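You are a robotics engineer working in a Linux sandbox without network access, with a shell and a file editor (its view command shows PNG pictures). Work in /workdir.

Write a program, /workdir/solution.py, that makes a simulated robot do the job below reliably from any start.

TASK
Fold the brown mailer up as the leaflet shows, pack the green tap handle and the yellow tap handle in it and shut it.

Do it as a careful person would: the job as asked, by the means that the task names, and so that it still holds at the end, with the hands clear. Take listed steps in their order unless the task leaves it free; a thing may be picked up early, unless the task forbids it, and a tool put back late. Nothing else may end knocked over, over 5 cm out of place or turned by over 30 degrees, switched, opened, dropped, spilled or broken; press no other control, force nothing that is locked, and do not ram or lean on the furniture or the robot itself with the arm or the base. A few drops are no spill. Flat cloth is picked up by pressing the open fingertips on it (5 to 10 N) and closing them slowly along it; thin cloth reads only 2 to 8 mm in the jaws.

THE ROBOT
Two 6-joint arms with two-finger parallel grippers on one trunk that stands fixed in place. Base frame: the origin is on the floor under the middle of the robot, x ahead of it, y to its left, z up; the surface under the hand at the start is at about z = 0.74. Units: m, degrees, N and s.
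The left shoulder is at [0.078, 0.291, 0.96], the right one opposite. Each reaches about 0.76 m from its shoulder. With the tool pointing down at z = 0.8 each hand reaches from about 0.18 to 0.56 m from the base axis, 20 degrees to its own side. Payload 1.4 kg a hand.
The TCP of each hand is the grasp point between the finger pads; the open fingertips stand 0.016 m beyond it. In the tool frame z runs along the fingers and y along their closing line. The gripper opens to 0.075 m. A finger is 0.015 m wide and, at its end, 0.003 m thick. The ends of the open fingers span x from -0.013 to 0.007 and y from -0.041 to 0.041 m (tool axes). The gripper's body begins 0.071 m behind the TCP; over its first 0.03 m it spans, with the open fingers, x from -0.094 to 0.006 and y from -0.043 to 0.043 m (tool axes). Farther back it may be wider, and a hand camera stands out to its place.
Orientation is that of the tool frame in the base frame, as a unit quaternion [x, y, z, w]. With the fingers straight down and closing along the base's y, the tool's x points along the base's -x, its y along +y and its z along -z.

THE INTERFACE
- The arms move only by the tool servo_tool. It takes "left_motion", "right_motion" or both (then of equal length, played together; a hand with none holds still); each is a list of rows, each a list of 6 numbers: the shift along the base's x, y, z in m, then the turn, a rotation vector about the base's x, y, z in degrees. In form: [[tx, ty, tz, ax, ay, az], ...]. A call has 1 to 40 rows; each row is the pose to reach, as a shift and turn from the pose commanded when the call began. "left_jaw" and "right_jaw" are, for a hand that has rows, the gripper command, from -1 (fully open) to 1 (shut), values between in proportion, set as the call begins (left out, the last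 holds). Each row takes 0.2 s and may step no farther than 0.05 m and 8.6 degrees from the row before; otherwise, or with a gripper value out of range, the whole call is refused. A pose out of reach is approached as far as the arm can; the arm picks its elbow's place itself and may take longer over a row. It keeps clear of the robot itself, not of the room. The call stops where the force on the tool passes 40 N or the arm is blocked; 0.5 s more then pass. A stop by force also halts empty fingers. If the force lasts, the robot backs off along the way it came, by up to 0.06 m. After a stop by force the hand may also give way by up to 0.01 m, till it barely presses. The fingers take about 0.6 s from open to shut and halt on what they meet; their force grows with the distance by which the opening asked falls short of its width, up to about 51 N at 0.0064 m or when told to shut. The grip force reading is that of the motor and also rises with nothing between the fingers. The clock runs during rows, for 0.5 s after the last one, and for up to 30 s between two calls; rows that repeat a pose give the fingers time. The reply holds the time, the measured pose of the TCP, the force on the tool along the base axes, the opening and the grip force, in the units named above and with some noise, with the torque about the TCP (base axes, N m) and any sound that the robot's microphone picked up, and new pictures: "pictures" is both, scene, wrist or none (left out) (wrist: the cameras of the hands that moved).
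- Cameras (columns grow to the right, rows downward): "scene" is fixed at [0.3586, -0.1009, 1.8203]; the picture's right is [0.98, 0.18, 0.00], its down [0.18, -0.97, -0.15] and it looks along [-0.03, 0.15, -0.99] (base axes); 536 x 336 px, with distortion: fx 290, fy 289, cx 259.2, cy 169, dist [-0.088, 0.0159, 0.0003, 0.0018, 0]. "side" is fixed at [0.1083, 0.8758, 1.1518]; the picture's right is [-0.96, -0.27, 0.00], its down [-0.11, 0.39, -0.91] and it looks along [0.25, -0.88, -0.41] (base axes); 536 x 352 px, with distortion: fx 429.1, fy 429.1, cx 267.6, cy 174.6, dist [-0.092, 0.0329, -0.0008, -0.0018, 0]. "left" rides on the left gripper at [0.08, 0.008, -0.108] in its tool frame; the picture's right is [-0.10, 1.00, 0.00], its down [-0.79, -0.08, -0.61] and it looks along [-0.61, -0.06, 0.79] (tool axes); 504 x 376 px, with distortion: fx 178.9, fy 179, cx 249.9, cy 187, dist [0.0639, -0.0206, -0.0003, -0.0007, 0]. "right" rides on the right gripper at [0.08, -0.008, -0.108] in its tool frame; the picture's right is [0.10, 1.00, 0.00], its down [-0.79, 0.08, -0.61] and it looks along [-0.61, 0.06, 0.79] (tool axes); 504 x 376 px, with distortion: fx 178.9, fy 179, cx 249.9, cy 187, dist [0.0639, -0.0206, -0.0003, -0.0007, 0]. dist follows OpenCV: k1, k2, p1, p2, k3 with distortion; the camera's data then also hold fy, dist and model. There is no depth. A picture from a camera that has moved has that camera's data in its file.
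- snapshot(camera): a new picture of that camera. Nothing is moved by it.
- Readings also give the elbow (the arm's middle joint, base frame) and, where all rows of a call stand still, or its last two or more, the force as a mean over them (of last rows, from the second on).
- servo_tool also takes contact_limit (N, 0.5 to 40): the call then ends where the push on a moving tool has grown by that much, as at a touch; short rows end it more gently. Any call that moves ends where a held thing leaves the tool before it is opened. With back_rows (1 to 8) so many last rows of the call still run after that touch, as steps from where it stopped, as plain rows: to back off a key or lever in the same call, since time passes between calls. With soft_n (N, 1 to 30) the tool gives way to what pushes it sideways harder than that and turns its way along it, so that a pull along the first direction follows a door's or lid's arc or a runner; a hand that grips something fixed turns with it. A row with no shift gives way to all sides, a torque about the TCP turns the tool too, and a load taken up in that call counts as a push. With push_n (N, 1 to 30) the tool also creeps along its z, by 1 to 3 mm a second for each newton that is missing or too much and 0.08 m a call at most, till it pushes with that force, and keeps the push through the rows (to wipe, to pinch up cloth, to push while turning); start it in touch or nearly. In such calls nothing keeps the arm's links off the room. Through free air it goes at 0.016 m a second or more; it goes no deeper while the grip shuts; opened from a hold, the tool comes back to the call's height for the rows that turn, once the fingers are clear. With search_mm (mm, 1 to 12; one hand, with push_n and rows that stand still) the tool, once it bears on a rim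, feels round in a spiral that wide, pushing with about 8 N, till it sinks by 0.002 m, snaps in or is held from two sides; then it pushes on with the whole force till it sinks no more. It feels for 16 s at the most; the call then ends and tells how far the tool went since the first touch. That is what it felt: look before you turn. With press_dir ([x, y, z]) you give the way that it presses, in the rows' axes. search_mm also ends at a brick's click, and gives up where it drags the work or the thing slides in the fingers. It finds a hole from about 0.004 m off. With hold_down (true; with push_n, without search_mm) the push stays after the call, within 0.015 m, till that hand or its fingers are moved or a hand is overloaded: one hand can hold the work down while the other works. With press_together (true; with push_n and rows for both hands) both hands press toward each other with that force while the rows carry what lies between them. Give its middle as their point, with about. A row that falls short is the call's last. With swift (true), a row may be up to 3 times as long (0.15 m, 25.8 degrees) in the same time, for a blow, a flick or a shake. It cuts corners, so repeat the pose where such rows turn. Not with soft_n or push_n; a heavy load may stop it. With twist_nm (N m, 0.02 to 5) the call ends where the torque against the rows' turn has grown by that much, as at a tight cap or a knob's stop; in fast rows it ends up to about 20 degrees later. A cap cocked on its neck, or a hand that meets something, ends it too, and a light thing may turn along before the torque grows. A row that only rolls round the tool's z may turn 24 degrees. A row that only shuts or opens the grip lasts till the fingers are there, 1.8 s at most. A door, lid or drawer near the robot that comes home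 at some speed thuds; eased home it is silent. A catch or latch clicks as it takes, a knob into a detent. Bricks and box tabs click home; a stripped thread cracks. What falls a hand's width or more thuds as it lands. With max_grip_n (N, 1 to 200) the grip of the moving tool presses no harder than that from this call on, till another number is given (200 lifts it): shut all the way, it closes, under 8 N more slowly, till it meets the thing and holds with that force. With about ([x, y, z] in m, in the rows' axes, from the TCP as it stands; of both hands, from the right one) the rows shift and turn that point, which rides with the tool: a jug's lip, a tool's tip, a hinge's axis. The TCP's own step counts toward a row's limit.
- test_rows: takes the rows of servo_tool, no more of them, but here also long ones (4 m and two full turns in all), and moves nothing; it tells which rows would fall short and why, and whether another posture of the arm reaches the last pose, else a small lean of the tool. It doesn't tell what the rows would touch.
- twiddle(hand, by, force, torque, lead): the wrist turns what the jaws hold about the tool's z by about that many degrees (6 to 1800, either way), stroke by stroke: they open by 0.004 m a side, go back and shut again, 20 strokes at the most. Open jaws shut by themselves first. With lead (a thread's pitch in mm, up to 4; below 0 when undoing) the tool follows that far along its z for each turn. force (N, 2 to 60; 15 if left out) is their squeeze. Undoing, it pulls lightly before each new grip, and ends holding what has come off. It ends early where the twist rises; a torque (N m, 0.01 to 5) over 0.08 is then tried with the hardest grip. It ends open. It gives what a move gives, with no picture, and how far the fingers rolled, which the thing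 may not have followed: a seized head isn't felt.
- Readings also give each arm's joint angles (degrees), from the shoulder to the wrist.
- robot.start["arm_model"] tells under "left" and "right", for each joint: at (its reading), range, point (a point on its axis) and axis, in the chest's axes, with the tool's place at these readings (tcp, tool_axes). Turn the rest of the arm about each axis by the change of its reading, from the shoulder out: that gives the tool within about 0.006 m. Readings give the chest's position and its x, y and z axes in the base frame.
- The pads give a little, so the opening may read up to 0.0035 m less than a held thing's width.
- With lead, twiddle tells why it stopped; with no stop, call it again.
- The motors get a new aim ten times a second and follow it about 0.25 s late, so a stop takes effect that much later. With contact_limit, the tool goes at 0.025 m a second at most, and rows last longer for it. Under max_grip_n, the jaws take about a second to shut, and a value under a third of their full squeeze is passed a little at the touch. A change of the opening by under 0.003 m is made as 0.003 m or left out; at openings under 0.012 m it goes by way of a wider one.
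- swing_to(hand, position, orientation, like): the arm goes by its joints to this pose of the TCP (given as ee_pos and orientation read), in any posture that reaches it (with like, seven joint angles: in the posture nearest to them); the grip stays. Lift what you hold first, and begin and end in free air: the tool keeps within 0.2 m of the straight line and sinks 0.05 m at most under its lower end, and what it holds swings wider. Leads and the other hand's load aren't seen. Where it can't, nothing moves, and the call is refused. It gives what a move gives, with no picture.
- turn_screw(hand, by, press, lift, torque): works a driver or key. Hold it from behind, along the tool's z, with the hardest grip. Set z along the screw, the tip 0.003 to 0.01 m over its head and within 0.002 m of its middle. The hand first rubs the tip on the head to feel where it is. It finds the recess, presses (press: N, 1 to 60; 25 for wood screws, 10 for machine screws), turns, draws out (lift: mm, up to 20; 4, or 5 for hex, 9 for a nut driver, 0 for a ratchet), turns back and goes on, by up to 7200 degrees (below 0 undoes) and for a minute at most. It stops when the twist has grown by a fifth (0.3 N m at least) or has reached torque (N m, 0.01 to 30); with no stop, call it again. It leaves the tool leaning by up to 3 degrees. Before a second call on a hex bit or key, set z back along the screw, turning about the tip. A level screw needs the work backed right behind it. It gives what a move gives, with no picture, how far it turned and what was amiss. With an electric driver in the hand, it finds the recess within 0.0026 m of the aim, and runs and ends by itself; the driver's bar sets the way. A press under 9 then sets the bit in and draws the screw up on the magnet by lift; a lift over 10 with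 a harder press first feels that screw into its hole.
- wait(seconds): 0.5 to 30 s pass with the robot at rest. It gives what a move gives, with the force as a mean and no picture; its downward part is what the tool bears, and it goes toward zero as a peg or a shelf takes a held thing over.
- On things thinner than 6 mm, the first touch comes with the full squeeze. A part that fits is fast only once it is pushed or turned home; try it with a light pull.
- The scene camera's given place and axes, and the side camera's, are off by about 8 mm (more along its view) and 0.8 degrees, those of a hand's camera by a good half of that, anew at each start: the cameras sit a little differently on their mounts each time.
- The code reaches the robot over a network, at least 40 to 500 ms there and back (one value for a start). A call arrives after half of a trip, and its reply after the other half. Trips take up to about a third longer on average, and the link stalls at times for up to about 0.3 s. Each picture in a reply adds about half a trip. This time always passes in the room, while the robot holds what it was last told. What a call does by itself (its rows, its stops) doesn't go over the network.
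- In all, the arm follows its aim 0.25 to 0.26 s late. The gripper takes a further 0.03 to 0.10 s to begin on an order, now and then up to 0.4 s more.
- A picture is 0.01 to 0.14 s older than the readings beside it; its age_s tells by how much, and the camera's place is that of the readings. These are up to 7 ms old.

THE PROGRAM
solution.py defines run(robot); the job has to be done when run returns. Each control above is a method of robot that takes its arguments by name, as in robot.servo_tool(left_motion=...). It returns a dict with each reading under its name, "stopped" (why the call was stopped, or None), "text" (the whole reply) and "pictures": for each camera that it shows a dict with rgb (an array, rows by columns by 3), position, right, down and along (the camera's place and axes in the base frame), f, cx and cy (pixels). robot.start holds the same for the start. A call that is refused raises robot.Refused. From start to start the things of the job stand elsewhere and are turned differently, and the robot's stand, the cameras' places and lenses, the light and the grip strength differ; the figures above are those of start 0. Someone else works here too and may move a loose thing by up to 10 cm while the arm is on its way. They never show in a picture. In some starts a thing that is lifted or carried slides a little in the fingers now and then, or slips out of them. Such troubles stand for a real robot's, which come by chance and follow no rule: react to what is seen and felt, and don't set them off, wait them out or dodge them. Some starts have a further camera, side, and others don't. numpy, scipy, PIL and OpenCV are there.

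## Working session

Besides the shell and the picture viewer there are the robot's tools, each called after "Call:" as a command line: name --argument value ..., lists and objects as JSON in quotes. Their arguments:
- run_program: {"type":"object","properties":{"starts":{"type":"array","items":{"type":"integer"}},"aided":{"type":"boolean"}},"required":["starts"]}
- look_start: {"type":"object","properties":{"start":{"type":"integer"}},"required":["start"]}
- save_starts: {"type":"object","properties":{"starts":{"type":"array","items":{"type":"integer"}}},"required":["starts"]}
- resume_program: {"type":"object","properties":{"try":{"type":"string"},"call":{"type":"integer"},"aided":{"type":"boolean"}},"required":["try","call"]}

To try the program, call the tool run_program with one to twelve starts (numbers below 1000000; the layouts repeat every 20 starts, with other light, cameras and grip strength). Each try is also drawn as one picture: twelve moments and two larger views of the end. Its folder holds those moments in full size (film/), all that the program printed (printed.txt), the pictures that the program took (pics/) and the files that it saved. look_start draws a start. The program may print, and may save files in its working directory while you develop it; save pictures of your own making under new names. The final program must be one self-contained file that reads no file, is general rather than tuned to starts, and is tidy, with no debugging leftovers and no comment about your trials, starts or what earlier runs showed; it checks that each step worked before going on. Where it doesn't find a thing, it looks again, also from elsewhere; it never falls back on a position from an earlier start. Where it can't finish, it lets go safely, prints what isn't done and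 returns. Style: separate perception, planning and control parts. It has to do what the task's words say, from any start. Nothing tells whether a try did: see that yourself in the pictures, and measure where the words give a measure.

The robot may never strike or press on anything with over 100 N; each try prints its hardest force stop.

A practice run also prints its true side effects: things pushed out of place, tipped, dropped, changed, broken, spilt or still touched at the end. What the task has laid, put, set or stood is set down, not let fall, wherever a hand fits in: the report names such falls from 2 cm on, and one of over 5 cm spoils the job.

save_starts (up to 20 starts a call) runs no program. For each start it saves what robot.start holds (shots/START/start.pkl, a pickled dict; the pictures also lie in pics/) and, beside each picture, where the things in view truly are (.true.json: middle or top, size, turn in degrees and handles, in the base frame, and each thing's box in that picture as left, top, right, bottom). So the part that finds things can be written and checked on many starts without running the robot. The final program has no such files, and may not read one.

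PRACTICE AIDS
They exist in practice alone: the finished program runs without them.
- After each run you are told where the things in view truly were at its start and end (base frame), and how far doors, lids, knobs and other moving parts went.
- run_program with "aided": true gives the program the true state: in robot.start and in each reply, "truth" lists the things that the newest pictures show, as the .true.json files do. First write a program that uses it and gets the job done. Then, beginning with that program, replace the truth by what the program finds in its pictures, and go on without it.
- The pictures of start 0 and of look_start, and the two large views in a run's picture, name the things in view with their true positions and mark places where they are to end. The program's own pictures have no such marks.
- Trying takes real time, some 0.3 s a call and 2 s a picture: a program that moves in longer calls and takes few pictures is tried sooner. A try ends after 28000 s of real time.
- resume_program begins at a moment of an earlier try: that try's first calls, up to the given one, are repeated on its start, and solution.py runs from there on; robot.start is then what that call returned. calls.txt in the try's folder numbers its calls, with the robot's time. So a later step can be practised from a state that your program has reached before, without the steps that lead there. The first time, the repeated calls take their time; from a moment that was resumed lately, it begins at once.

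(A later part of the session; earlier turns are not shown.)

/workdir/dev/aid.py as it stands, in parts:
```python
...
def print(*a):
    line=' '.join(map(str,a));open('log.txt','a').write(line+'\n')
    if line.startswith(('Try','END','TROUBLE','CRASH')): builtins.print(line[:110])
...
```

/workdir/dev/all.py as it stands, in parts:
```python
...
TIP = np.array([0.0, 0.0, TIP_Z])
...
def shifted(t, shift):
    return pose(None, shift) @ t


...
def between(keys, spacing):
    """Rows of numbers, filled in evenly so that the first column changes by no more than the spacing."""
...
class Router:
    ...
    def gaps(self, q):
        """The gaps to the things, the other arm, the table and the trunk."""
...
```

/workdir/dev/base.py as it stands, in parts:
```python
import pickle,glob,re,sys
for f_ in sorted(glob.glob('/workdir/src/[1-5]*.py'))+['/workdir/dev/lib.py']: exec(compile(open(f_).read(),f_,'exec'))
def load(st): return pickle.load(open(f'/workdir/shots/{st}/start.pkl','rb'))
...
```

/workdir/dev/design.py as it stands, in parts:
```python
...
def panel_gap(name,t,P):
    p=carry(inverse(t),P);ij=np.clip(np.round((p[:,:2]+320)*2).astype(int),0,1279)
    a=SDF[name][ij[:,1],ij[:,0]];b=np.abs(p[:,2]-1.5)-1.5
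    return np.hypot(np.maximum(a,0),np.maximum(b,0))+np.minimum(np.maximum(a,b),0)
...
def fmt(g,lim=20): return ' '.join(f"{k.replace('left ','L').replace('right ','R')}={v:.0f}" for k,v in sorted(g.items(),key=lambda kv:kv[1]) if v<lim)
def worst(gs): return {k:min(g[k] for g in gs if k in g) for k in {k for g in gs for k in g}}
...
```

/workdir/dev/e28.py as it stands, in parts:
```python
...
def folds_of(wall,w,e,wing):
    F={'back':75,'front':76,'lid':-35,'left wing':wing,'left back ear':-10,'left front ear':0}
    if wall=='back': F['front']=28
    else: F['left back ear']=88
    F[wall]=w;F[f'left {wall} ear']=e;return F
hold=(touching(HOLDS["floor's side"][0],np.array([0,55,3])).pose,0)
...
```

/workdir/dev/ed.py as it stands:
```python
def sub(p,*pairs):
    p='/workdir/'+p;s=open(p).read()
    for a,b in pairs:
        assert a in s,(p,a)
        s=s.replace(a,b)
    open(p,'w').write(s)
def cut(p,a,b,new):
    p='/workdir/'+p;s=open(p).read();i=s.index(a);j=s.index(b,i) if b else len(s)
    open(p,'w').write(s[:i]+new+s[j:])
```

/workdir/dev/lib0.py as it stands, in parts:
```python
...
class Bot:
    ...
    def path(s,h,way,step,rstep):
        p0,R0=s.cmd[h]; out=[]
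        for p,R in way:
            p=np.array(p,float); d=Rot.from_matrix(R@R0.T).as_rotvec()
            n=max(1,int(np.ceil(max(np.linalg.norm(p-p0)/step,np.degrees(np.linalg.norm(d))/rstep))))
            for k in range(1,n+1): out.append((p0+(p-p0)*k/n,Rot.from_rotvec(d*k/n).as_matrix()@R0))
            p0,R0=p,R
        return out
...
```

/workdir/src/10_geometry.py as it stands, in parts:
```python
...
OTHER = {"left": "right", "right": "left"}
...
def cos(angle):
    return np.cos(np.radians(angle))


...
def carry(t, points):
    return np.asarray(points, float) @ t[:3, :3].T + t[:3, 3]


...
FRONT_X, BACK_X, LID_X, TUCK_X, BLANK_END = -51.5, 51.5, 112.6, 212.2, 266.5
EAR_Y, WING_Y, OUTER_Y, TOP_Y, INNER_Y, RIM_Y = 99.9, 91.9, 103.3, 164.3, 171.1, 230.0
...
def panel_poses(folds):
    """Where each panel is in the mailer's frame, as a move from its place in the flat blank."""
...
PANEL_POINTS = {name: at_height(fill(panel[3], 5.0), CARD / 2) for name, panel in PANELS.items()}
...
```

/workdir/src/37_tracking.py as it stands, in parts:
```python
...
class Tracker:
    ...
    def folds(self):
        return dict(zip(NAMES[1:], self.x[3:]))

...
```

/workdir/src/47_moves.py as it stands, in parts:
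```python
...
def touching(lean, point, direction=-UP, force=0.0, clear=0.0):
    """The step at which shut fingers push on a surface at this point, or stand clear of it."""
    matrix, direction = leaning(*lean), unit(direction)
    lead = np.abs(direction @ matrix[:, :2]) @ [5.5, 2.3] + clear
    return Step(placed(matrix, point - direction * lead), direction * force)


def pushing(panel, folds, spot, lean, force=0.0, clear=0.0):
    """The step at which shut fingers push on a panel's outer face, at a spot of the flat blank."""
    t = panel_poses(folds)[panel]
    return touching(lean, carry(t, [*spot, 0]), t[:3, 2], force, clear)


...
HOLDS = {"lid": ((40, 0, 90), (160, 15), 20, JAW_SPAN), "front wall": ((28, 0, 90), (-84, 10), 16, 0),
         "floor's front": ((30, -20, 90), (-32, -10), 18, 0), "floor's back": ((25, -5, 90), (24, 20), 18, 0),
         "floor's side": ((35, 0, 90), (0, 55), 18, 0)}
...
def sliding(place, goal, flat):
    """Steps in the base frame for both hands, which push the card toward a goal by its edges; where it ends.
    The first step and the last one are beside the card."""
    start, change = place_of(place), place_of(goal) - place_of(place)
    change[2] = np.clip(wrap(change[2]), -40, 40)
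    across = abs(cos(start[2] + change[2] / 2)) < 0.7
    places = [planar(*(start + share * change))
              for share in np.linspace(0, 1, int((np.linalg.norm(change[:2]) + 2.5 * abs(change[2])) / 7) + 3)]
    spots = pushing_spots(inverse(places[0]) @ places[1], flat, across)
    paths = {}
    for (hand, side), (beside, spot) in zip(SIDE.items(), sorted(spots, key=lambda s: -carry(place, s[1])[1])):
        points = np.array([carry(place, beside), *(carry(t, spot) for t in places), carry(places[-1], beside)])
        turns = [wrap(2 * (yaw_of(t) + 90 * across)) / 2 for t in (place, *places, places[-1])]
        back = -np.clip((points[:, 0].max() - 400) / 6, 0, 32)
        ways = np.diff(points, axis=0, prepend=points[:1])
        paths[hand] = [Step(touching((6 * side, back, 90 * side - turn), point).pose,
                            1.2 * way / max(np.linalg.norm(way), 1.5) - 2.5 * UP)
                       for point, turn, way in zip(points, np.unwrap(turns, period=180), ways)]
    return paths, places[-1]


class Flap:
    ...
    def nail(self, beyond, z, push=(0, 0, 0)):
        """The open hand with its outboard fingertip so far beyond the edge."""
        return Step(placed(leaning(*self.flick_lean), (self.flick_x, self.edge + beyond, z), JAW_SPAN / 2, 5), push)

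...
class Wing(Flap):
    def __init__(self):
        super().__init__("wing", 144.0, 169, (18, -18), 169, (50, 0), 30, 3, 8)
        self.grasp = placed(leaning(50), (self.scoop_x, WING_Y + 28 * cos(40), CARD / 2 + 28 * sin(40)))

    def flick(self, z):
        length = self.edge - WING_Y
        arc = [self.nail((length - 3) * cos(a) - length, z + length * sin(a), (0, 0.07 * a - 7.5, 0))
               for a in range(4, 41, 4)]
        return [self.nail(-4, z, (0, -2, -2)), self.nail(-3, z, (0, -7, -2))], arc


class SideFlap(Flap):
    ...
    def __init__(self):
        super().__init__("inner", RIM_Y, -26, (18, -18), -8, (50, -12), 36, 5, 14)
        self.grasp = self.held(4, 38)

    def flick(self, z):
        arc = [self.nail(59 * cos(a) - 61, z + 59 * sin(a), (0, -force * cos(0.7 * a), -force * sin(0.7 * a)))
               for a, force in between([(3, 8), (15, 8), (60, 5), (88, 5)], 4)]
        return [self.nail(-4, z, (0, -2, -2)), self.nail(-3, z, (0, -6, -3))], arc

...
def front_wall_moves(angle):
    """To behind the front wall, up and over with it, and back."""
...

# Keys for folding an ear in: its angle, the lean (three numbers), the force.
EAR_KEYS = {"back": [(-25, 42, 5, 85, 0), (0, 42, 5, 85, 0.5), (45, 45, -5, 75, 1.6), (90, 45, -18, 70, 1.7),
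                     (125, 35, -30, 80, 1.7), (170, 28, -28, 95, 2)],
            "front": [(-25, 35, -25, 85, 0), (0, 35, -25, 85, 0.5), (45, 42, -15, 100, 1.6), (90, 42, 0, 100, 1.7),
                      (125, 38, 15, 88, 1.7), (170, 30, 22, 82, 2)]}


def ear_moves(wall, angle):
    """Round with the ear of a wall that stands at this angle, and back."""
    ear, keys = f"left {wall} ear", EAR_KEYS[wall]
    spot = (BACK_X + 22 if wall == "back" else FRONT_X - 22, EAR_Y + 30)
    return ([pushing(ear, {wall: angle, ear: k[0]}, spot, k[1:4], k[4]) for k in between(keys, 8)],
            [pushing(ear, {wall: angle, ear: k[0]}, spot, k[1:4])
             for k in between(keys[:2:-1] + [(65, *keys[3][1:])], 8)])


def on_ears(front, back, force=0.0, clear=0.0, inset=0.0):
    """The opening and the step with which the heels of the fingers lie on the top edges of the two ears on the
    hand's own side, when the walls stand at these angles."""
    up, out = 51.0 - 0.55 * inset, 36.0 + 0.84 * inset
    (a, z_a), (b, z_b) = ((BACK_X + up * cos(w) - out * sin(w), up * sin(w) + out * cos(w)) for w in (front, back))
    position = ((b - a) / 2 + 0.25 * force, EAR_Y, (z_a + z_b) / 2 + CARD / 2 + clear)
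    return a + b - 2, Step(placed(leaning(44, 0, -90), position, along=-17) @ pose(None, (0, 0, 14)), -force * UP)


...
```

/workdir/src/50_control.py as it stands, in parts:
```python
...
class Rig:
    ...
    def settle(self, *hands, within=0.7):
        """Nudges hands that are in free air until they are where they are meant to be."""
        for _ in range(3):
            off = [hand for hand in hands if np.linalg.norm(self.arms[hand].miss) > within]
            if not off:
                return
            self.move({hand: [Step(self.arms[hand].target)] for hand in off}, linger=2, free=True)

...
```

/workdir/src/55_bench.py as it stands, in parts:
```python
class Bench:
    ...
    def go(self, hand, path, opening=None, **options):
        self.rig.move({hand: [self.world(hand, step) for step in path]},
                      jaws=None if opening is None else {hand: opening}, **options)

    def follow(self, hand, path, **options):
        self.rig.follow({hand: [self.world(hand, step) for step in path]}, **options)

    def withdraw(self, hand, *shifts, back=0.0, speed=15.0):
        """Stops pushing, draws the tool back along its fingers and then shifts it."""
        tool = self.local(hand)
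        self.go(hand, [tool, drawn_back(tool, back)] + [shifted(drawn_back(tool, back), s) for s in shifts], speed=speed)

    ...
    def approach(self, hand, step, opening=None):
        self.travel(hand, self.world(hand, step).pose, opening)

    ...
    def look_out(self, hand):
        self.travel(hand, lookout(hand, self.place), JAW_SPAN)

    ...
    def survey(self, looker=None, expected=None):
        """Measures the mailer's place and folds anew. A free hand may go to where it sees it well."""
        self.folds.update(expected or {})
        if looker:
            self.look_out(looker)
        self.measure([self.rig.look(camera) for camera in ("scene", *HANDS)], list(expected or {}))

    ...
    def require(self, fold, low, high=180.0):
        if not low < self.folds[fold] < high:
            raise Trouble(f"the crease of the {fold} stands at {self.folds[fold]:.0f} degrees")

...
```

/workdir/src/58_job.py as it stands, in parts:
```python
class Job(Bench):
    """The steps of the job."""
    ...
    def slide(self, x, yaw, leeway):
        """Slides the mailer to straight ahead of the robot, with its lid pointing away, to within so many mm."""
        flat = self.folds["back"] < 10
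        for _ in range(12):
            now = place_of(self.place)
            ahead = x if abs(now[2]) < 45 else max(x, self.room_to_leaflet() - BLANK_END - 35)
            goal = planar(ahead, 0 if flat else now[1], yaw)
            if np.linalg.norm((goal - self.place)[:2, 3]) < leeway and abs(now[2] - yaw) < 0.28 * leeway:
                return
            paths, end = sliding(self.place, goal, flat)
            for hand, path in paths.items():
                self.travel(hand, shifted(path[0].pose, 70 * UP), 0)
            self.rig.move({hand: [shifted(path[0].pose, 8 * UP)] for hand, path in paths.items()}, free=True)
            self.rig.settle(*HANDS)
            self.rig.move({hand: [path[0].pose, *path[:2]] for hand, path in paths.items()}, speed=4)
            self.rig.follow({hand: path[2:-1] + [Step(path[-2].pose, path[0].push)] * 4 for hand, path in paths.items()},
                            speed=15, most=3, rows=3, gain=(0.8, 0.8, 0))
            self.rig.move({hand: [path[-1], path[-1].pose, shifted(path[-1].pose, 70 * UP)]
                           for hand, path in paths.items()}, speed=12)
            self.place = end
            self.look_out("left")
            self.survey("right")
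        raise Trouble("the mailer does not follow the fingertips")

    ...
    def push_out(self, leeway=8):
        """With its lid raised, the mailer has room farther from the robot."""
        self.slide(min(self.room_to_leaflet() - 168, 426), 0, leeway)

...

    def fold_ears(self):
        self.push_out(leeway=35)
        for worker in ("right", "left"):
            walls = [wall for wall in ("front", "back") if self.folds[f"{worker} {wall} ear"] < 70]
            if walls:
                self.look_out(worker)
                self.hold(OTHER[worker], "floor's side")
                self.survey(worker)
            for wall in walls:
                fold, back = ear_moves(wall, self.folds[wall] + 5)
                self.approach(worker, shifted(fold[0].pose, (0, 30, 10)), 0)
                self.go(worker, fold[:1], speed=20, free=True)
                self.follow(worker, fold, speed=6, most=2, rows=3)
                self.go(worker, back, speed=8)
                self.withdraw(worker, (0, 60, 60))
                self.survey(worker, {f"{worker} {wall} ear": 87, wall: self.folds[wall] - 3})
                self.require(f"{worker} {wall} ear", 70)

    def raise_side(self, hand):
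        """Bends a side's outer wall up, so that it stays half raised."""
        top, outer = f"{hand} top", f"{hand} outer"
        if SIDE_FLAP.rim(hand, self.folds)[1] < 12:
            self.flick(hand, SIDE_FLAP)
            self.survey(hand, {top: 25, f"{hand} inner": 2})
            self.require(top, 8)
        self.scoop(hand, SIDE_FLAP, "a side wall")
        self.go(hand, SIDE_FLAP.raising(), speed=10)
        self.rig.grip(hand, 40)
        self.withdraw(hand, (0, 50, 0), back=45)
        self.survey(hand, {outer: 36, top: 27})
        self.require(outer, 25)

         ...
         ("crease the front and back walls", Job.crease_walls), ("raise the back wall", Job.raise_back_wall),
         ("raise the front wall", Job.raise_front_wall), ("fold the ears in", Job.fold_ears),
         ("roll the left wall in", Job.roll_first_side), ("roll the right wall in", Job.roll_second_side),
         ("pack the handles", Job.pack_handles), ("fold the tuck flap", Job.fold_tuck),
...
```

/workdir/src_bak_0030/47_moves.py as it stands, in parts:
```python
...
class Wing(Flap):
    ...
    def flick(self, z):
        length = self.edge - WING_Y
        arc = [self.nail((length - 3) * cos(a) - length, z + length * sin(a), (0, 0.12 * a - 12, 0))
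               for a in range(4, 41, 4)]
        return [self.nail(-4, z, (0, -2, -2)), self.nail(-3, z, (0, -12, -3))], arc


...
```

```bash
cd /workdir; cat > /tmp/e.py <<'EOF'
import sys; sys.path.insert(0,'/workdir/dev')
from ed import *
cut('src/47_moves.py','# Keys for folding an ear in','def on_ears(','''# Keys for folding an ear in: its angle, the lean (three numbers), the force.
EAR_KEYS = {"back": [(-10, 54, 14, 24, 0.3), (30, 56, 8, 22, 1.3), (60, 54, -10, 22, 1.4), (90, 49, -20, 35, 1.4),
                     (125, 42, -24, 68, 1.5), (170, 26, -28, 95, 1.7)],
            "front": [(0, 28, -32, 92, 0.3), (30, 42, -28, 112, 1.3), (60, 49, -20, 120, 1.4), (90, 48, 0, 105, 1.4),
                      (125, 43, 12, 82, 1.5), (170, 33, 24, 80, 1.7)]}


def ear_moves(wall, angle):
    """To behind the ear of a wall that stands at this angle, round with it, and back.
    The fingertips push low down, so that the wall does not rise and jam the ear on the side's flap."""
    def on_ear(ear, *lean, force=0.0, clear=0.0):
        spot = (BACK_X + 14 if wall == "back" else FRONT_X - 14, EAR_Y + 36)
        return pushing(f"left {wall} ear", {wall: angle + 4 * cos(ear), f"left {wall} ear": ear}, spot, lean, force, clear)

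    keys = EAR_KEYS[wall]
    return (on_ear(*keys[0][:4], clear=16), [on_ear(*key[:4], force=key[4]) for key in between(keys, 8)],
            [on_ear(*key[:4]) for key in between(keys[:2:-1] + [(65, *keys[3][1:])], 8)])


''')
cut('src/58_job.py','    def fold_ears(self):','    def raise_side(','''    def fold_ears(self, wall):
        for worker in ("right", "left"):
            ear = f"{worker} {wall} ear"
            if self.folds[ear] < 70:
                self.look_out(worker)
                self.hold(OTHER[worker], "floor's side")
                self.survey(worker)
                behind, fold, back = ear_moves(wall, self.folds[wall])
                self.approach(worker, shifted(behind.pose, (0, 35, 10)), 0)
                self.rig.settle(worker)
                self.go(worker, [behind], speed=12, free=True)
                self.follow(worker, fold, speed=6, most=2, rows=3)
                self.go(worker, back, speed=8)
                self.withdraw(worker, (0, 50, 25))
                self.survey(worker, {ear: 87, wall: self.folds[wall] - 3})
                self.require(ear, 70)

    def fold_back_ears(self):
        self.fold_ears("back")

    def fold_front_ears(self):
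        self.push_out(leeway=30)
        self.fold_ears("front")

''')
sub('src/58_job.py',('''         ("raise the front wall", Job.raise_front_wall), ("fold the ears in", Job.fold_ears),
''','''         ("fold its ears in", Job.fold_back_ears), ("raise the front wall", Job.raise_front_wall),
         ("fold its ears in", Job.fold_front_ears),
'''),
('''if np.linalg.norm((goal - self.place)[:2, 3]) < leeway and''','''if np.linalg.norm((goal - self.place)[:2, 3] * [1, 0.5]) < leeway and'''))
sub('src/47_moves.py',
('169, (18, -18), 169','169, (12, -16), 169'),('(0, 0.07 * a - 7.5, 0)','(0, 0.12 * a - 12, 0)'),
('[self.nail(-4, z, (0, -2, -2)), self.nail(-3, z, (0, -7, -2))]','[self.nail(-4, z, (0, -3, -4)), self.nail(-3, z, (0, -12, -6))]'),
('-26, (18, -18), -8','-26, (14, -18), -8'),
('[(3, 8), (15, 8), (60, 5), (88, 5)]','[(3, 10), (15, 9), (60, 5), (88, 5)]'),
('[self.nail(-4, z, (0, -2, -2)), self.nail(-3, z, (0, -6, -3))]','[self.nail(-4, z, (0, -3, -4)), self.nail(-3, z, (0, -10, -6))]'),
("touching((6 * side, back, 90 * side - turn), point)","touching(((14 if flat and not across else 6) * side, back, 90 * side - turn), point)"))
EOF
python3 /tmp/e.py; cd dev; cat > e30.py <<'EOF'
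from e28 import *
for wall,xs,w in(('back',(305,350),78),('front',(420,440),77)):
    behind,fold,back=ear_moves(wall,w);keys=between(EAR_KEYS[wall],8)
    L=[('in',shifted(behind.pose,(0,35,10)),keys[0][0]),('behind',behind.pose,keys[0][0])]+[('f',s.pose,k[0]) for s,k in list(zip(fold,keys))[::3]+[(fold[-1],[160])]]+[('b',back[-1].pose,88),('out',shifted(back[-1].pose,(0,25,12)),88)]
    for n,t,e in L:
        print(wall,n,round(e),carry(t,TIP).round(),fmt(worst([gaps(t,0,folds_of(wall,w+4*cos(e),e,wg),x,other=hold,near=12,leaf=x+(275 if wall=='back' else 168)) for x,wg in zip(xs,(0,22))]),16))
# front wall op against folded back ears
b,over,back=front_wall_moves(28)
F={'back':72,'lid':-35,'left back ear':88,'right back ear':88}
for s in over[::4]+over[-1:]+back[::4]: print(carry(s.pose,TIP).round(),fmt({k:v for k,v in gaps(s.pose,0,F,426,leaf=600).items() if 'back' in k},25),end='; ')
h=touching(HOLDS["floor's back"][0],np.array([24,20,3])).pose;print('\nhold',fmt(gaps(h,0,F,426,leaf=600)))
for bw in(66,72,80):
  for f in(140,150,156):
    P=panel_poses({**F,'back':bw,'front':f});print(bw,f,round(panel_gap('left back ear',P['left back ear'],np.vstack([carry(P[k],PANEL_POINTS[k]) for k in('front','left front ear')])).min()-1.5,1),end='; ')
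EOF
python3 e30.py
```

```text
back in -10 [ 84. 166.  21.] 
back behind -10 [ 84. 131.  11.] Lback ear=15
back f -10 [ 68. 134.  14.] Lback ear=0
back f 10 [ 56. 136.  15.] Lback ear=3 Lwing=15 Louter=16
back f 30 [ 43. 134.  17.] Lback ear=6 Lwing=9
back f 52 [ 30. 126.  20.] Lback ear=7 Lwing=8
back f 75 [ 22. 112.  23.] Lwing=6 Lback ear=8
back f 97 [ 20. 100.  24.] Lback ear=5 Lwing=13
back f 118 [22. 86. 24.] Lback ear=4
back f 140 [29. 74. 23.] Lback ear=5
back f 162 [42. 65. 19.] Lback ear=9
back f 160 [46. 64. 18.] Lback ear=3 back=13
back b 88 [ 24. 118.  22.] Lwing=16
back out 88 [ 24. 143.  34.] 
front in 0 [-74. 170.  23.] joint=12
front behind 0 [-74. 135.  13.] trunk=16 joint=16
front f 0 [-58. 135.  15.] Lfront ear=4
front f 22 [-44. 133.  18.] Lfront ear=6
front f 45 [-33. 127.  20.] Lfront ear=6
front f 68 [-24. 117.  22.] Lfront ear=3
front f 90 [-20. 104.  24.] Lfront ear=2
front f 111 [-21.  91.  25.] Lfront ear=2
front f 132 [-26.  78.  24.] Lfront ear=6
front f 155 [-38.  67.  21.] Lback ear=5 Lfront ear=9
front f 160 [-45.  64.  19.] Lback ear=-1 Lfront ear=4 front=12
front b 88 [-25. 119.  22.] Lfront ear=15
front out 88 [-25. 144.  34.] 
[-106.   61.   11.] ; [-95.  61.  30.] ; [-80.  61.  44.] ; [-64.  61.  51.] ; [-47.  63.  52.] ; [-32.  67.  48.] ; [-18.  71.  40.] ; [-8. 75. 27.] Lback ear=23; [-8. 75. 27.] Lback ear=23; [-8. 75. 27.] Lback ear=23; [-18.  73.  40.] ; [-31.  72.  48.] ; [-46.  69.  52.] ; [-62.  67.  51.] ; 
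hold floor=13 lid=16 back=16
66 140 19.5; 66 150 10.5; 66 156 5.9; 72 140 17.5; 72 150 9.0; 72 156 4.5; 80 140 14.5; 80 150 6.5; 80 156 3.0; 
```

```bash
cd /workdir; ls; wc -l src/*; cat mk.sh; ls runs | tail -30
```

```text
dev
mk.sh
pics
runs
shots
solution.py
src
src_bak_0030
start0
tab.py
v
   213 src/10_geometry.py
   162 src/20_kinematics.py
   223 src/30_perception.py
    88 src/32_finding.py
    62 src/35_calibration.py
   184 src/37_tracking.py
    63 src/40_planning.py
    91 src/45_routes.py
   359 src/47_moves.py
   227 src/50_control.py
   166 src/55_bench.py
   503 src/58_job.py
  2341 total
#!/bin/bash
# mk.sh "python settings" : the dev build
cd /workdir; cat src/[1-5]*.py dev/lib.py dev/aid.py > solution.py; echo "$1" >> solution.py; python3 -c "import ast;ast.parse(open('solution.py').read())"
077_start12
077_start14
077_start16
077_start19
077_start3
077_start5
077_start7
077_start9
078_start19
079_start19
080_start100
080_start101
080_start102
080_start103
080_start104
080_start105
080_start106
080_start107
080_start108
080_start109
080_start111
080_start112
081_start0
081_start100
081_start101
081_start102
081_start107
081_start108
081_start112
081_start19
```

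```bash
cd /workdir; cat src/47_moves.py
```

```text
# Moves at the mailer are planned in its frame for the left hand, and mirrored for the right one.
MIRROR = {"left": np.eye(4), "right": np.diag([1.0, -1.0, 1.0, 1.0])}
BOX = {"back": 90.0, "front": 90.0, **{f"{hand} {name}": angle for hand in HANDS for name, angle in (
    ("outer", 90.0), ("top", 83.0), ("inner", 97.0), ("front ear", 90.0), ("back ear", 90.0))}}


def leaning(out, back=0.0, spin=0.0):
    """Axes of a tool that points down, is spun (90 puts its camera outboard) and leans outward and to the lid."""
    return rotation([-out, back, 0]) @ rotation([0, 0, -spin]) @ DOWN


def touching(lean, point, direction=-UP, force=0.0, clear=0.0):
    """The step at which shut fingers push on a surface at this point, or stand clear of it."""
    matrix, direction = leaning(*lean), unit(direction)
    lead = np.abs(direction @ matrix[:, :2]) @ [5.5, 2.3] + clear
    return Step(placed(matrix, point - direction * lead), direction * force)


def pushing(panel, folds, spot, lean, force=0.0, clear=0.0):
    """The step at which shut fingers push on a panel's outer face, at a spot of the flat blank."""
    t = panel_poses(folds)[panel]
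    return touching(lean, carry(t, [*spot, 0]), t[:3, 2], force, clear)


def aside(hand):
    """A pose in the base frame in which a hand is out of the way."""
    return placed(leaning(0, 0, 20 * SIDE[hand]), (280, 520 * SIDE[hand], TABLE_Z + 220))


def searching(hand):
    """Poses in the base frame from which a hand's camera sees its side of the table."""
    return [placed(leaning(0, -25), (x, y * SIDE[hand], TABLE_Z + 230)) for x, y in ((400, 420), (400, 180), (290, 300))]


def lookout(hand, place):
    """A pose in the base frame from which a hand's camera sees all of the mailer."""
    return placed(leaning(25 * SIDE[hand]),
                  (np.clip(place[0, 3] + 30, 340, 450), np.clip(place[1, 3], -60, 60) + 170 * SIDE[hand], TABLE_Z + 175))


# Looks at the flat blank: the lean, then the place of the fingertips.
CALIBRATION_LOOKS = [placed(leaning(*look[:3]), look[3:]) for look in (
    (25, 0, 0, 30, 170, 175), (0, -25, -20, 60, 130, 110), (5, -10, 0, 30, 190, 75), (45, -10, 0, 50, 170, 75),
    (35, 20, 30, 70, 90, 90), (0, -5, 50, 40, 30, 100), (30, -30, 85, 0, 60, 85), (10, 0, 100, 60, 90, 120),
    (40, 0, 90, 20, 40, 100), (35, 0, -50, 40, 100, 120))]

# Ways to hold the mailer down: the lean, the spot, the force and the opening.
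HOLDS = {"lid": ((40, 0, 90), (160, 15), 20, JAW_SPAN), "front wall": ((28, 0, 90), (-84, 10), 16, 0),
         "floor's front": ((30, -20, 90), (-32, -10), 18, 0), "floor's back": ((25, -5, 90), (24, 20), 18, 0),
         "floor's side": ((35, 0, 90), (0, 55), 18, 0)}


# Strips of card far apart, which fingertips can push by either edge: the middle, and the way from there to an edge.
SIDE_STRIPS = np.array([[(0, 205, 0), (49.7, 0, 0)], [(0, -205, 0), (49.7, 0, 0)]])
END_STRIPS = np.array([[(235, 0, 0), (0, 91.2, 0)], [(-77, 0, 0), (0, 148.7, 0)]])


def pushing_spots(motion, flat, across):
    """Two spots at the card's edge, each after the one beside it at which the fingertip comes down.
    In the notches beside the wings, the fingertips cage the flat blank."""
    if flat and not across:
        return np.array([[(120, 135 * s, 0), (114, 113 * s, 0)] for s in (1, -1)])
    middles, halves = (END_STRIPS if across else SIDE_STRIPS).swapaxes(0, 1)
    speeds = ((carry(motion, middles) - middles) * unit(halves)).sum(axis=1)
    edges = halves * np.where(speeds + 0.4 * speeds[::-1] > 0, -1, 1)[:, None]
    return np.stack([middles + edges + 11 * unit(edges), middles + edges], axis=1)


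def sliding(place, goal, flat):
    """Steps in the base frame for both hands, which push the card toward a goal by its edges; where it ends.
    The first step and the last one are beside the card."""
    start, change = place_of(place), place_of(goal) - place_of(place)
    change[2] = np.clip(wrap(change[2]), -40, 40)
    across = abs(cos(start[2] + change[2] / 2)) < 0.7
    places = [planar(*(start + share * change))
              for share in np.linspace(0, 1, int((np.linalg.norm(change[:2]) + 2.5 * abs(change[2])) / 7) + 3)]
    spots = pushing_spots(inverse(places[0]) @ places[1], flat, across)
    paths = {}
    for (hand, side), (beside, spot) in zip(SIDE.items(), sorted(spots, key=lambda s: -carry(place, s[1])[1])):
        points = np.array([carry(place, beside), *(carry(t, spot) for t in places), carry(places[-1], beside)])
        turns = [wrap(2 * (yaw_of(t) + 90 * across)) / 2 for t in (place, *places, places[-1])]
        back = -np.clip((points[:, 0].max() - 400) / 6, 0, 32)
        ways = np.diff(points, axis=0, prepend=points[:1])
        paths[hand] = [Step(touching(((14 if flat and not across else 6) * side, back, 90 * side - turn), point).pose,
                            1.2 * way / max(np.linalg.norm(way), 1.5) - 2.5 * UP)
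                       for point, turn, way in zip(points, np.unwrap(turns, period=180), ways)]
    return paths, places[-1]


class Flap:
    """A flat flap that a fingertip flicks up by its edge, so that the fingers can then scoop it up."""

    def __init__(self, panel, edge, flick_x, flick_lean, scoop_x, scoop_lean, scoop_opening, scoop_height, scoop_depth):
        self.panel, self.edge, self.flick_x, self.flick_lean = panel, edge, flick_x, flick_lean
        self.scoop_x, self.scoop_lean, self.opening = scoop_x, scoop_lean, scoop_opening
        self.height, self.depth = scoop_height, scoop_depth

    def nail(self, beyond, z, push=(0, 0, 0)):
        """The open hand with its outboard fingertip so far beyond the edge."""
        return Step(placed(leaning(*self.flick_lean), (self.flick_x, self.edge + beyond, z), JAW_SPAN / 2, 5), push)

    def rim(self, hand, folds):
        """How far out and how high the flap's edge is."""
        return np.abs(carry(panel_poses(folds)[f"{hand} {self.panel}"], (self.scoop_x, self.edge * SIDE[hand], 0))[1:])

    def scooping(self, y, z):
        """Poses of the leaning hand that take the edge between its fingers."""
        low = max(self.height, z - 0.55 * self.opening * sin(self.scoop_lean[0]))
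        return [placed(leaning(*self.scoop_lean), (self.scoop_x, y + beyond, low + above), self.opening / 2)
                for beyond, above in ((26, 27), (20, 9), (16, 0), (-self.depth, 0))]


class Wing(Flap):
    def __init__(self):
        super().__init__("wing", 144.0, 169, (12, -16), 169, (50, 0), 30, 3, 8)
        self.grasp = placed(leaning(50), (self.scoop_x, WING_Y + 28 * cos(40), CARD / 2 + 28 * sin(40)))

    def flick(self, z):
        length = self.edge - WING_Y
        arc = [self.nail((length - 3) * cos(a) - length, z + length * sin(a), (0, 0.12 * a - 12, 0))
               for a in range(4, 41, 4)]
        return [self.nail(-4, z, (0, -3, -4)), self.nail(-3, z, (0, -12, -6))], arc


class SideFlap(Flap):
    """The outer wall, its top and the inner wall of one side."""

    def __init__(self):
        super().__init__("inner", RIM_Y, -26, (14, -18), -8, (50, -12), 36, 5, 14)
        self.grasp = self.held(4, 38)

    def flick(self, z):
        arc = [self.nail(59 * cos(a) - 61, z + 59 * sin(a), (0, -force * cos(0.7 * a), -force * sin(0.7 * a)))
               for a, force in between([(3, 10), (15, 9), (60, 5), (88, 5)], 4)]
        return [self.nail(-4, z, (0, -3, -4)), self.nail(-3, z, (0, -10, -6))], arc

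    def held(self, outer, top):
        """The fingers pinch the inner wall."""
        t = panel_poses({"left outer": outer, "left top": top})["left inner"]
        return placed(leaning(min(90 - outer - top, 50), -12), carry(t, (self.scoop_x, INNER_Y + 34, CARD / 2)))

    def raising(self):
        return ([self.held(*key) for key in between([(8, 37), (50, 30), (92, 8)], 6)]
                + [self.held(*key) for key in between([(86, 10), (50, 25)], 6)])

    def behind(self, outer, force=0.0, clear=0.0):
        """Shut fingers push on the outer wall."""
        return pushing("left outer", {"left outer": outer}, (self.scoop_x, OUTER_Y + 52), (56, -12, 0), force, clear)

    def rolling(self):
        """Openings and steps with which the inboard finger rolls the inner wall over, while the other one
        keeps the outer wall up."""
        for rolled, outer, reach, lean, opening, force in (
                (28, 90, 8, 56, 26, 1), (36, 90, 25, 54, 44, 1.5), (50, 91, 42, 50, 60, 2), (58, 92, 43, 42, 60, 2.5),
                (72, 91, 42, 32, 57, 2.5), (90, 90, 42, 18, 54, 2.5), (103, 90, 42, 10, 51, 3),
                (116, 90, 42, 5, 48, 3), (128, 90, 42, 2, 43, 3), (140, 90, 42, 0, 38, 3)):
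            top = min(0.77 * rolled, 90)
            t = panel_poses({"left outer": outer, "left top": top, "left inner": rolled - top})["left inner"]
            yield opening, Step(placed(leaning(lean, 0.15 * lean - 20), carry(t, (self.scoop_x, INNER_Y + reach, -1.2)),
                                       -opening / 2 - 1.15), t[:3, 2] * force)
        for opening, z in ((28, 24), (19, 22)):
            yield opening, Step(self.astride(opening, z))

    def astride(self, opening, z):
        return placed(leaning(0, -20), (self.scoop_x, 105 - opening / 2, z))


WING, SIDE_FLAP = Wing(), SideFlap()


def swinging(grasp, crease, angles, force=0.0):
    """Steps with which a hand that holds the wing swings all beyond the front or the back crease up."""
    return [Step(turn_about(np.array([crease, 0, CARD / 2]), (0, -a, 0)) @ grasp,
                 np.array([-sin(a), 0, cos(a)]) * force * min(a / 15, 1)) for a in angles]


def wall_steps(wall, keys, spacing=5):
    """Steps that push on a wall. A key: angle, way up the wall, y, lean (three numbers), force, clearance."""
    x, way = (BACK_X, 1) if wall == "back" else (FRONT_X, -1)
    return [pushing(wall, {wall: k[0]}, (x + way * k[1], k[2]), k[3:6], *k[6:]) for k in between(keys, spacing)]


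def back_wall_moves(angle):
    """Under the raised lid, up with it, down along its back to the wall, over with that, and back."""
    under = (angle, 178, 72, 66, -18, 16, 0, 10)
    return (wall_steps("back", [(angle, 178, 175, 62, -18, 16, 0, 10), under]),
            wall_steps("back", [under, (40, 178, 72, 66, -12, 12, 0.3, 8), (70, 178, 72, 62, 0, 12, 1.4, 4),
                                (110, 178, 74, 42, 22, 32, 1.4, 0)]),
            wall_steps("back", [(110, r, 89 - r / 12, 40, 26, 33, 250 / r, 0) for r in (150, 120, 95, 75, 57)]),
            wall_steps("back", [(110, 57, 84, 40, 26, 33, 4.5, 0), (120, 57, 84, 37, 26, 35, 7, 0),
                                (156, 56, 84, 30, 30, 35, 10, 0)], 4),
            wall_steps("back", [(146, 54, 84, 34, 30, 35, 5, 0), (125, 52, 84, 56, 24, 30, 2, 0),
                                (100, 52, 84, 72, 12, 20, 0, 0)], 4))


def front_wall_moves(angle):
    """To behind the front wall, up and over with it, and back."""
    keys = [(angle, 52, 62, 22, -34, 80, 0, 12), (60, 50, 62, 18, -38, 82, 3.5, 3), (90, 50, 62, 22, -34, 82, 5, 0),
            (156, 50, 76, 35, -20, 88, 5.5, 0)]
    return (wall_steps("front", [(angle, 70, 62, 22, -34, 80, 0, 14)])[0],
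            wall_steps("front", keys[:1] + [key for key in keys[1:] if key[0] > angle + 10]),
            wall_steps("front", [(156, 50, 76, 35, -20, 88, 2, 0), (110, 50, 72, 28, -28, 85, 1, 0),
                                 (68, 50, 66, 22, -34, 82, 0, 0)]))


# Keys for folding an ear in: its angle, the lean (three numbers), the force.
EAR_KEYS = {"back": [(-10, 54, 14, 24, 0.3), (30, 56, 8, 22, 1.3), (60, 54, -10, 22, 1.4), (90, 49, -20, 35, 1.4),
                     (125, 42, -24, 68, 1.5), (170, 26, -28, 95, 1.7)],
            "front": [(0, 28, -32, 92, 0.3), (30, 42, -28, 112, 1.3), (60, 49, -20, 120, 1.4), (90, 48, 0, 105, 1.4),
                      (125, 43, 12, 82, 1.5), (170, 33, 24, 80, 1.7)]}


def ear_moves(wall, angle):
    """To behind the ear of a wall that stands at this angle, round with it, and back.
    The fingertips push low down, so that the wall does not rise and jam the ear on the side's flap."""
    def on_ear(ear, *lean, force=0.0, clear=0.0):
        spot = (BACK_X + 14 if wall == "back" else FRONT_X - 14, EAR_Y + 36)
        return pushing(f"left {wall} ear", {wall: angle + 4 * cos(ear), f"left {wall} ear": ear}, spot, lean, force, clear)

    keys = EAR_KEYS[wall]
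    return (on_ear(*keys[0][:4], clear=16), [on_ear(*key[:4], force=key[4]) for key in between(keys, 8)],
            [on_ear(*key[:4]) for key in between(keys[:2:-1] + [(65, *keys[3][1:])], 8)])


def on_ears(front, back, force=0.0, clear=0.0, inset=0.0):
    """The opening and the step with which the heels of the fingers lie on the top edges of the two ears on the
    hand's own side, when the walls stand at these angles."""
    up, out = 51.0 - 0.55 * inset, 36.0 + 0.84 * inset
    (a, z_a), (b, z_b) = ((BACK_X + up * cos(w) - out * sin(w), up * sin(w) + out * cos(w)) for w in (front, back))
    position = ((b - a) / 2 + 0.25 * force, EAR_Y, (z_a + z_b) / 2 + CARD / 2 + clear)
    return a + b - 2, Step(placed(leaning(44, 0, -90), position, along=-17) @ pose(None, (0, 0, 14)), -force * UP)


# Ways to hold the box by a wall: the pose, and the most that the wall reads in the jaws.
WALL_GRIPS = {"near wall": (placed(leaning(50, 0, 90), (FRONT_X, 50, 46)), 4.5),
              "side wall": (SIDE_FLAP.astride(10, 28), 11.0)}


def lid_panels(lid, tuck=0.0):
    return panel_poses({**BOX, "lid": lid, "tuck": tuck})


def on_tuck(lid, tuck, lag=0.0, x=246, clear=-CARD / 2, opening=0.0):
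    """The hand at the tuck flap's side edge: it pinches it or, when open, has the rear finger behind it."""
    t = lid_panels(lid, tuck)["tuck"]
    matrix = rotation([0, -lag, 0]) @ t[:3, :3] @ axes((-cos(62), -sin(62), 0), (-sin(62), cos(62), 0))
    return placed(matrix, carry(t, (x, 62, -clear)), opening / 2 * np.sign(matrix[0, 1]))


def tuck_moves(lid):
    """To behind the tuck flap, up with the lid, and round with the flap and back."""
    hooks = [(lid, 8 - lid, 14)] + [key for key in ((-30, 36, 0), (-10, 12, 0), (0, 4, 0)) if key[0] > lid]
    return ([on_tuck(angle, 0, lag, 240, clear, 50) for angle, lag, clear in hooks], on_tuck(-5, 0, 4),
            [on_tuck(*key) for key in ((-12, 20), (-20, 45), (-28, 70), (-34, 95), (-38, 112), (-25, 88), (-10, 70),
                                       (12, 50), (0, 50), (-10, 52))])


WING_OPENING = 54.0
WING_AXES = axes((-cos(54), -sin(54), 0), (sin(54), -cos(54), 0))


def behind_wing(lid, wing, force=0.0, clear=0.0):
    """The rear finger of the open hand pushes on a wing of the upright lid."""
    t, normal = lid_panels(lid)["lid"], np.array([0, -sin(wing), cos(wing)])
    point = np.array([154, WING_Y + 40 * cos(wing), CARD / 2 + 40 * sin(wing) + 2.2 * force * min(cos(wing), 0)])
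    return Step(t @ placed(WING_AXES, point - normal * (4 + clear) - UP * (WING_OPENING / 2 + 1.2)),
                t[:3, :3] @ normal * force)


def round_wing(lid, depth):
    """The fingers stand on both sides of the lid and the folded wing."""
    return lid_panels(lid)["lid"] @ placed(WING_AXES, (154, WING_Y - 32, depth))


def backstop(force=0.0, clear=0.0):
    return pushing("back", BOX, (BACK_X + 42, 20), (46, 20, 25), force, clear)


CREASE_STIFFNESS = 3.2
TUCK_REST = 52.0
# Keys for leading the tuck flap in: the lid's angle, the flap's, and the fingertips' ways from the crease between them.
CLASP_KEYS = [(48, 76, 46, 24), (48, 92, 42, 27), (48, 104, 38, 29), (49, 112, 35, 31)]
# Keys for pressing the lid down: its angle, the hand's lean, the force and the opening.
PRESS_KEYS = [(66, -30, 3.5, 44), (69, -22, 4, 49), (73, -15, 4.5, 55), (80, -12, 5, 60), (91, -8, 9, 60)]


def lid_spot(panel, way, lid, tuck=0.0):
    return carry(lid_panels(lid, tuck)[panel], (TUCK_X + way, -16, 0))


def over_lid(lean):
    return rotation([0, lean, 0]) @ leaning(18, 0, 90)


def on_flap(lid, tuck, force=0.0, clear=0.0):
    """The front fingertip of the open hand pushes on the tuck flap, which brings the lid down."""
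    matrix = over_lid(-14)
    inward = lid_panels(lid, tuck)["tuck"][:3, 2]
    return Step(placed(matrix, lid_spot("tuck", 41, lid, tuck) - clear * inward, -31 * np.sign(matrix[0, 1])),
                force * inward)


def on_lid(lid, lean, force, opening):
    """The rear fingertip of the open hand presses the lid down."""
    matrix = over_lid(lean)
    return Step(placed(matrix, lid_spot("lid", -30, lid), opening / 2 * np.sign(matrix[0, 1])), -force * UP)


def clasping(lid, tuck, on_flap, on_top):
    """The opening and the step with which the rear fingertip holds the lid and the front one bends the tuck flap."""
    panels, length = lid_panels(lid, tuck), TUCK_X - LID_X
    front, rear = lid_spot("tuck", on_flap, lid, tuck), lid_spot("lid", -on_top, lid)
    bending = CREASE_STIFFNESS * (tuck - TUCK_REST) / on_flap
    holding = (CREASE_STIFFNESS * (0.42 * lid + 7) - bending * (on_flap + length * cos(tuck))) / (length - on_top)
    x, _, z = rear - front
    return np.hypot(x, z), Step(placed(over_lid(-np.degrees(np.arctan2(z, x))), (front + rear) / 2),
                                bending * panels["tuck"][:3, 2] + max(holding, 0) * panels["lid"][:3, 2])


HOVER = 78 * UP
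CARRY_HEIGHT = 14.0


def handle_grasps():
    """Poses of the tool in a handle's frame, the upright ones first. The fingers' heels stay off the handle."""
    return [placed(rotation([roll, 0, 0]) @ rotation([0, 0, flip]) @ rotation([0, pitch, 0]) @ DOWN, (12, 0, 5))
            for pitch in (0, -12, 12, -24, -36, -48) for roll in (0, 8, -8)[:1 if pitch > -20 else 3]
            for flip in (0, 180)]


def berths(hand):
    """Ways to end with a handle beside the room that the folding needs."""
    return [[planar(400, 415 * SIDE[hand], yaw, TABLE_Z + z) for z in (CARRY_HEIGHT, 0)] for yaw in (0, 180)]


def packings(hand, box):
    """Ways to end with a handle in the box: from beside it, up, over the side wall and down along a long wall."""
    x, tilt = (22, 9) if hand == "left" else (-16, -7)
    ways = []
    for yaw in (90, -90):
        inside = pose(rotation([0, -tilt, 0]), (x, 0, CARD + 2)) @ planar(0, 0, yaw, 0)
        ways.append([box @ place for place in (planar(-10, 225 * SIDE[hand], yaw, CARRY_HEIGHT),
                                               planar(-10, 225 * SIDE[hand], yaw, 82),
                                               shifted(inside, inside[:3, :3] @ HOVER), inside)])
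    return ways


def carrying(place, goal):
    """Ways for a handle from its place to a goal: lifted a little and turned one way round or the other."""
    start, change = place_of(place), place_of(goal[0]) - place_of(place)
    for turn in (wrap(change[2]), wrap(change[2]) - 360 * np.sign(wrap(change[2]))):
        yield [planar(*(start + share * np.r_[change[:2], turn]), TABLE_Z + CARRY_HEIGHT)
               for share in np.linspace(0, 1, 12, endpoint=False)] + goal


def turning(way):
    return np.abs(wrap(np.diff([yaw_of(stop) for stop in way]))).sum()
```

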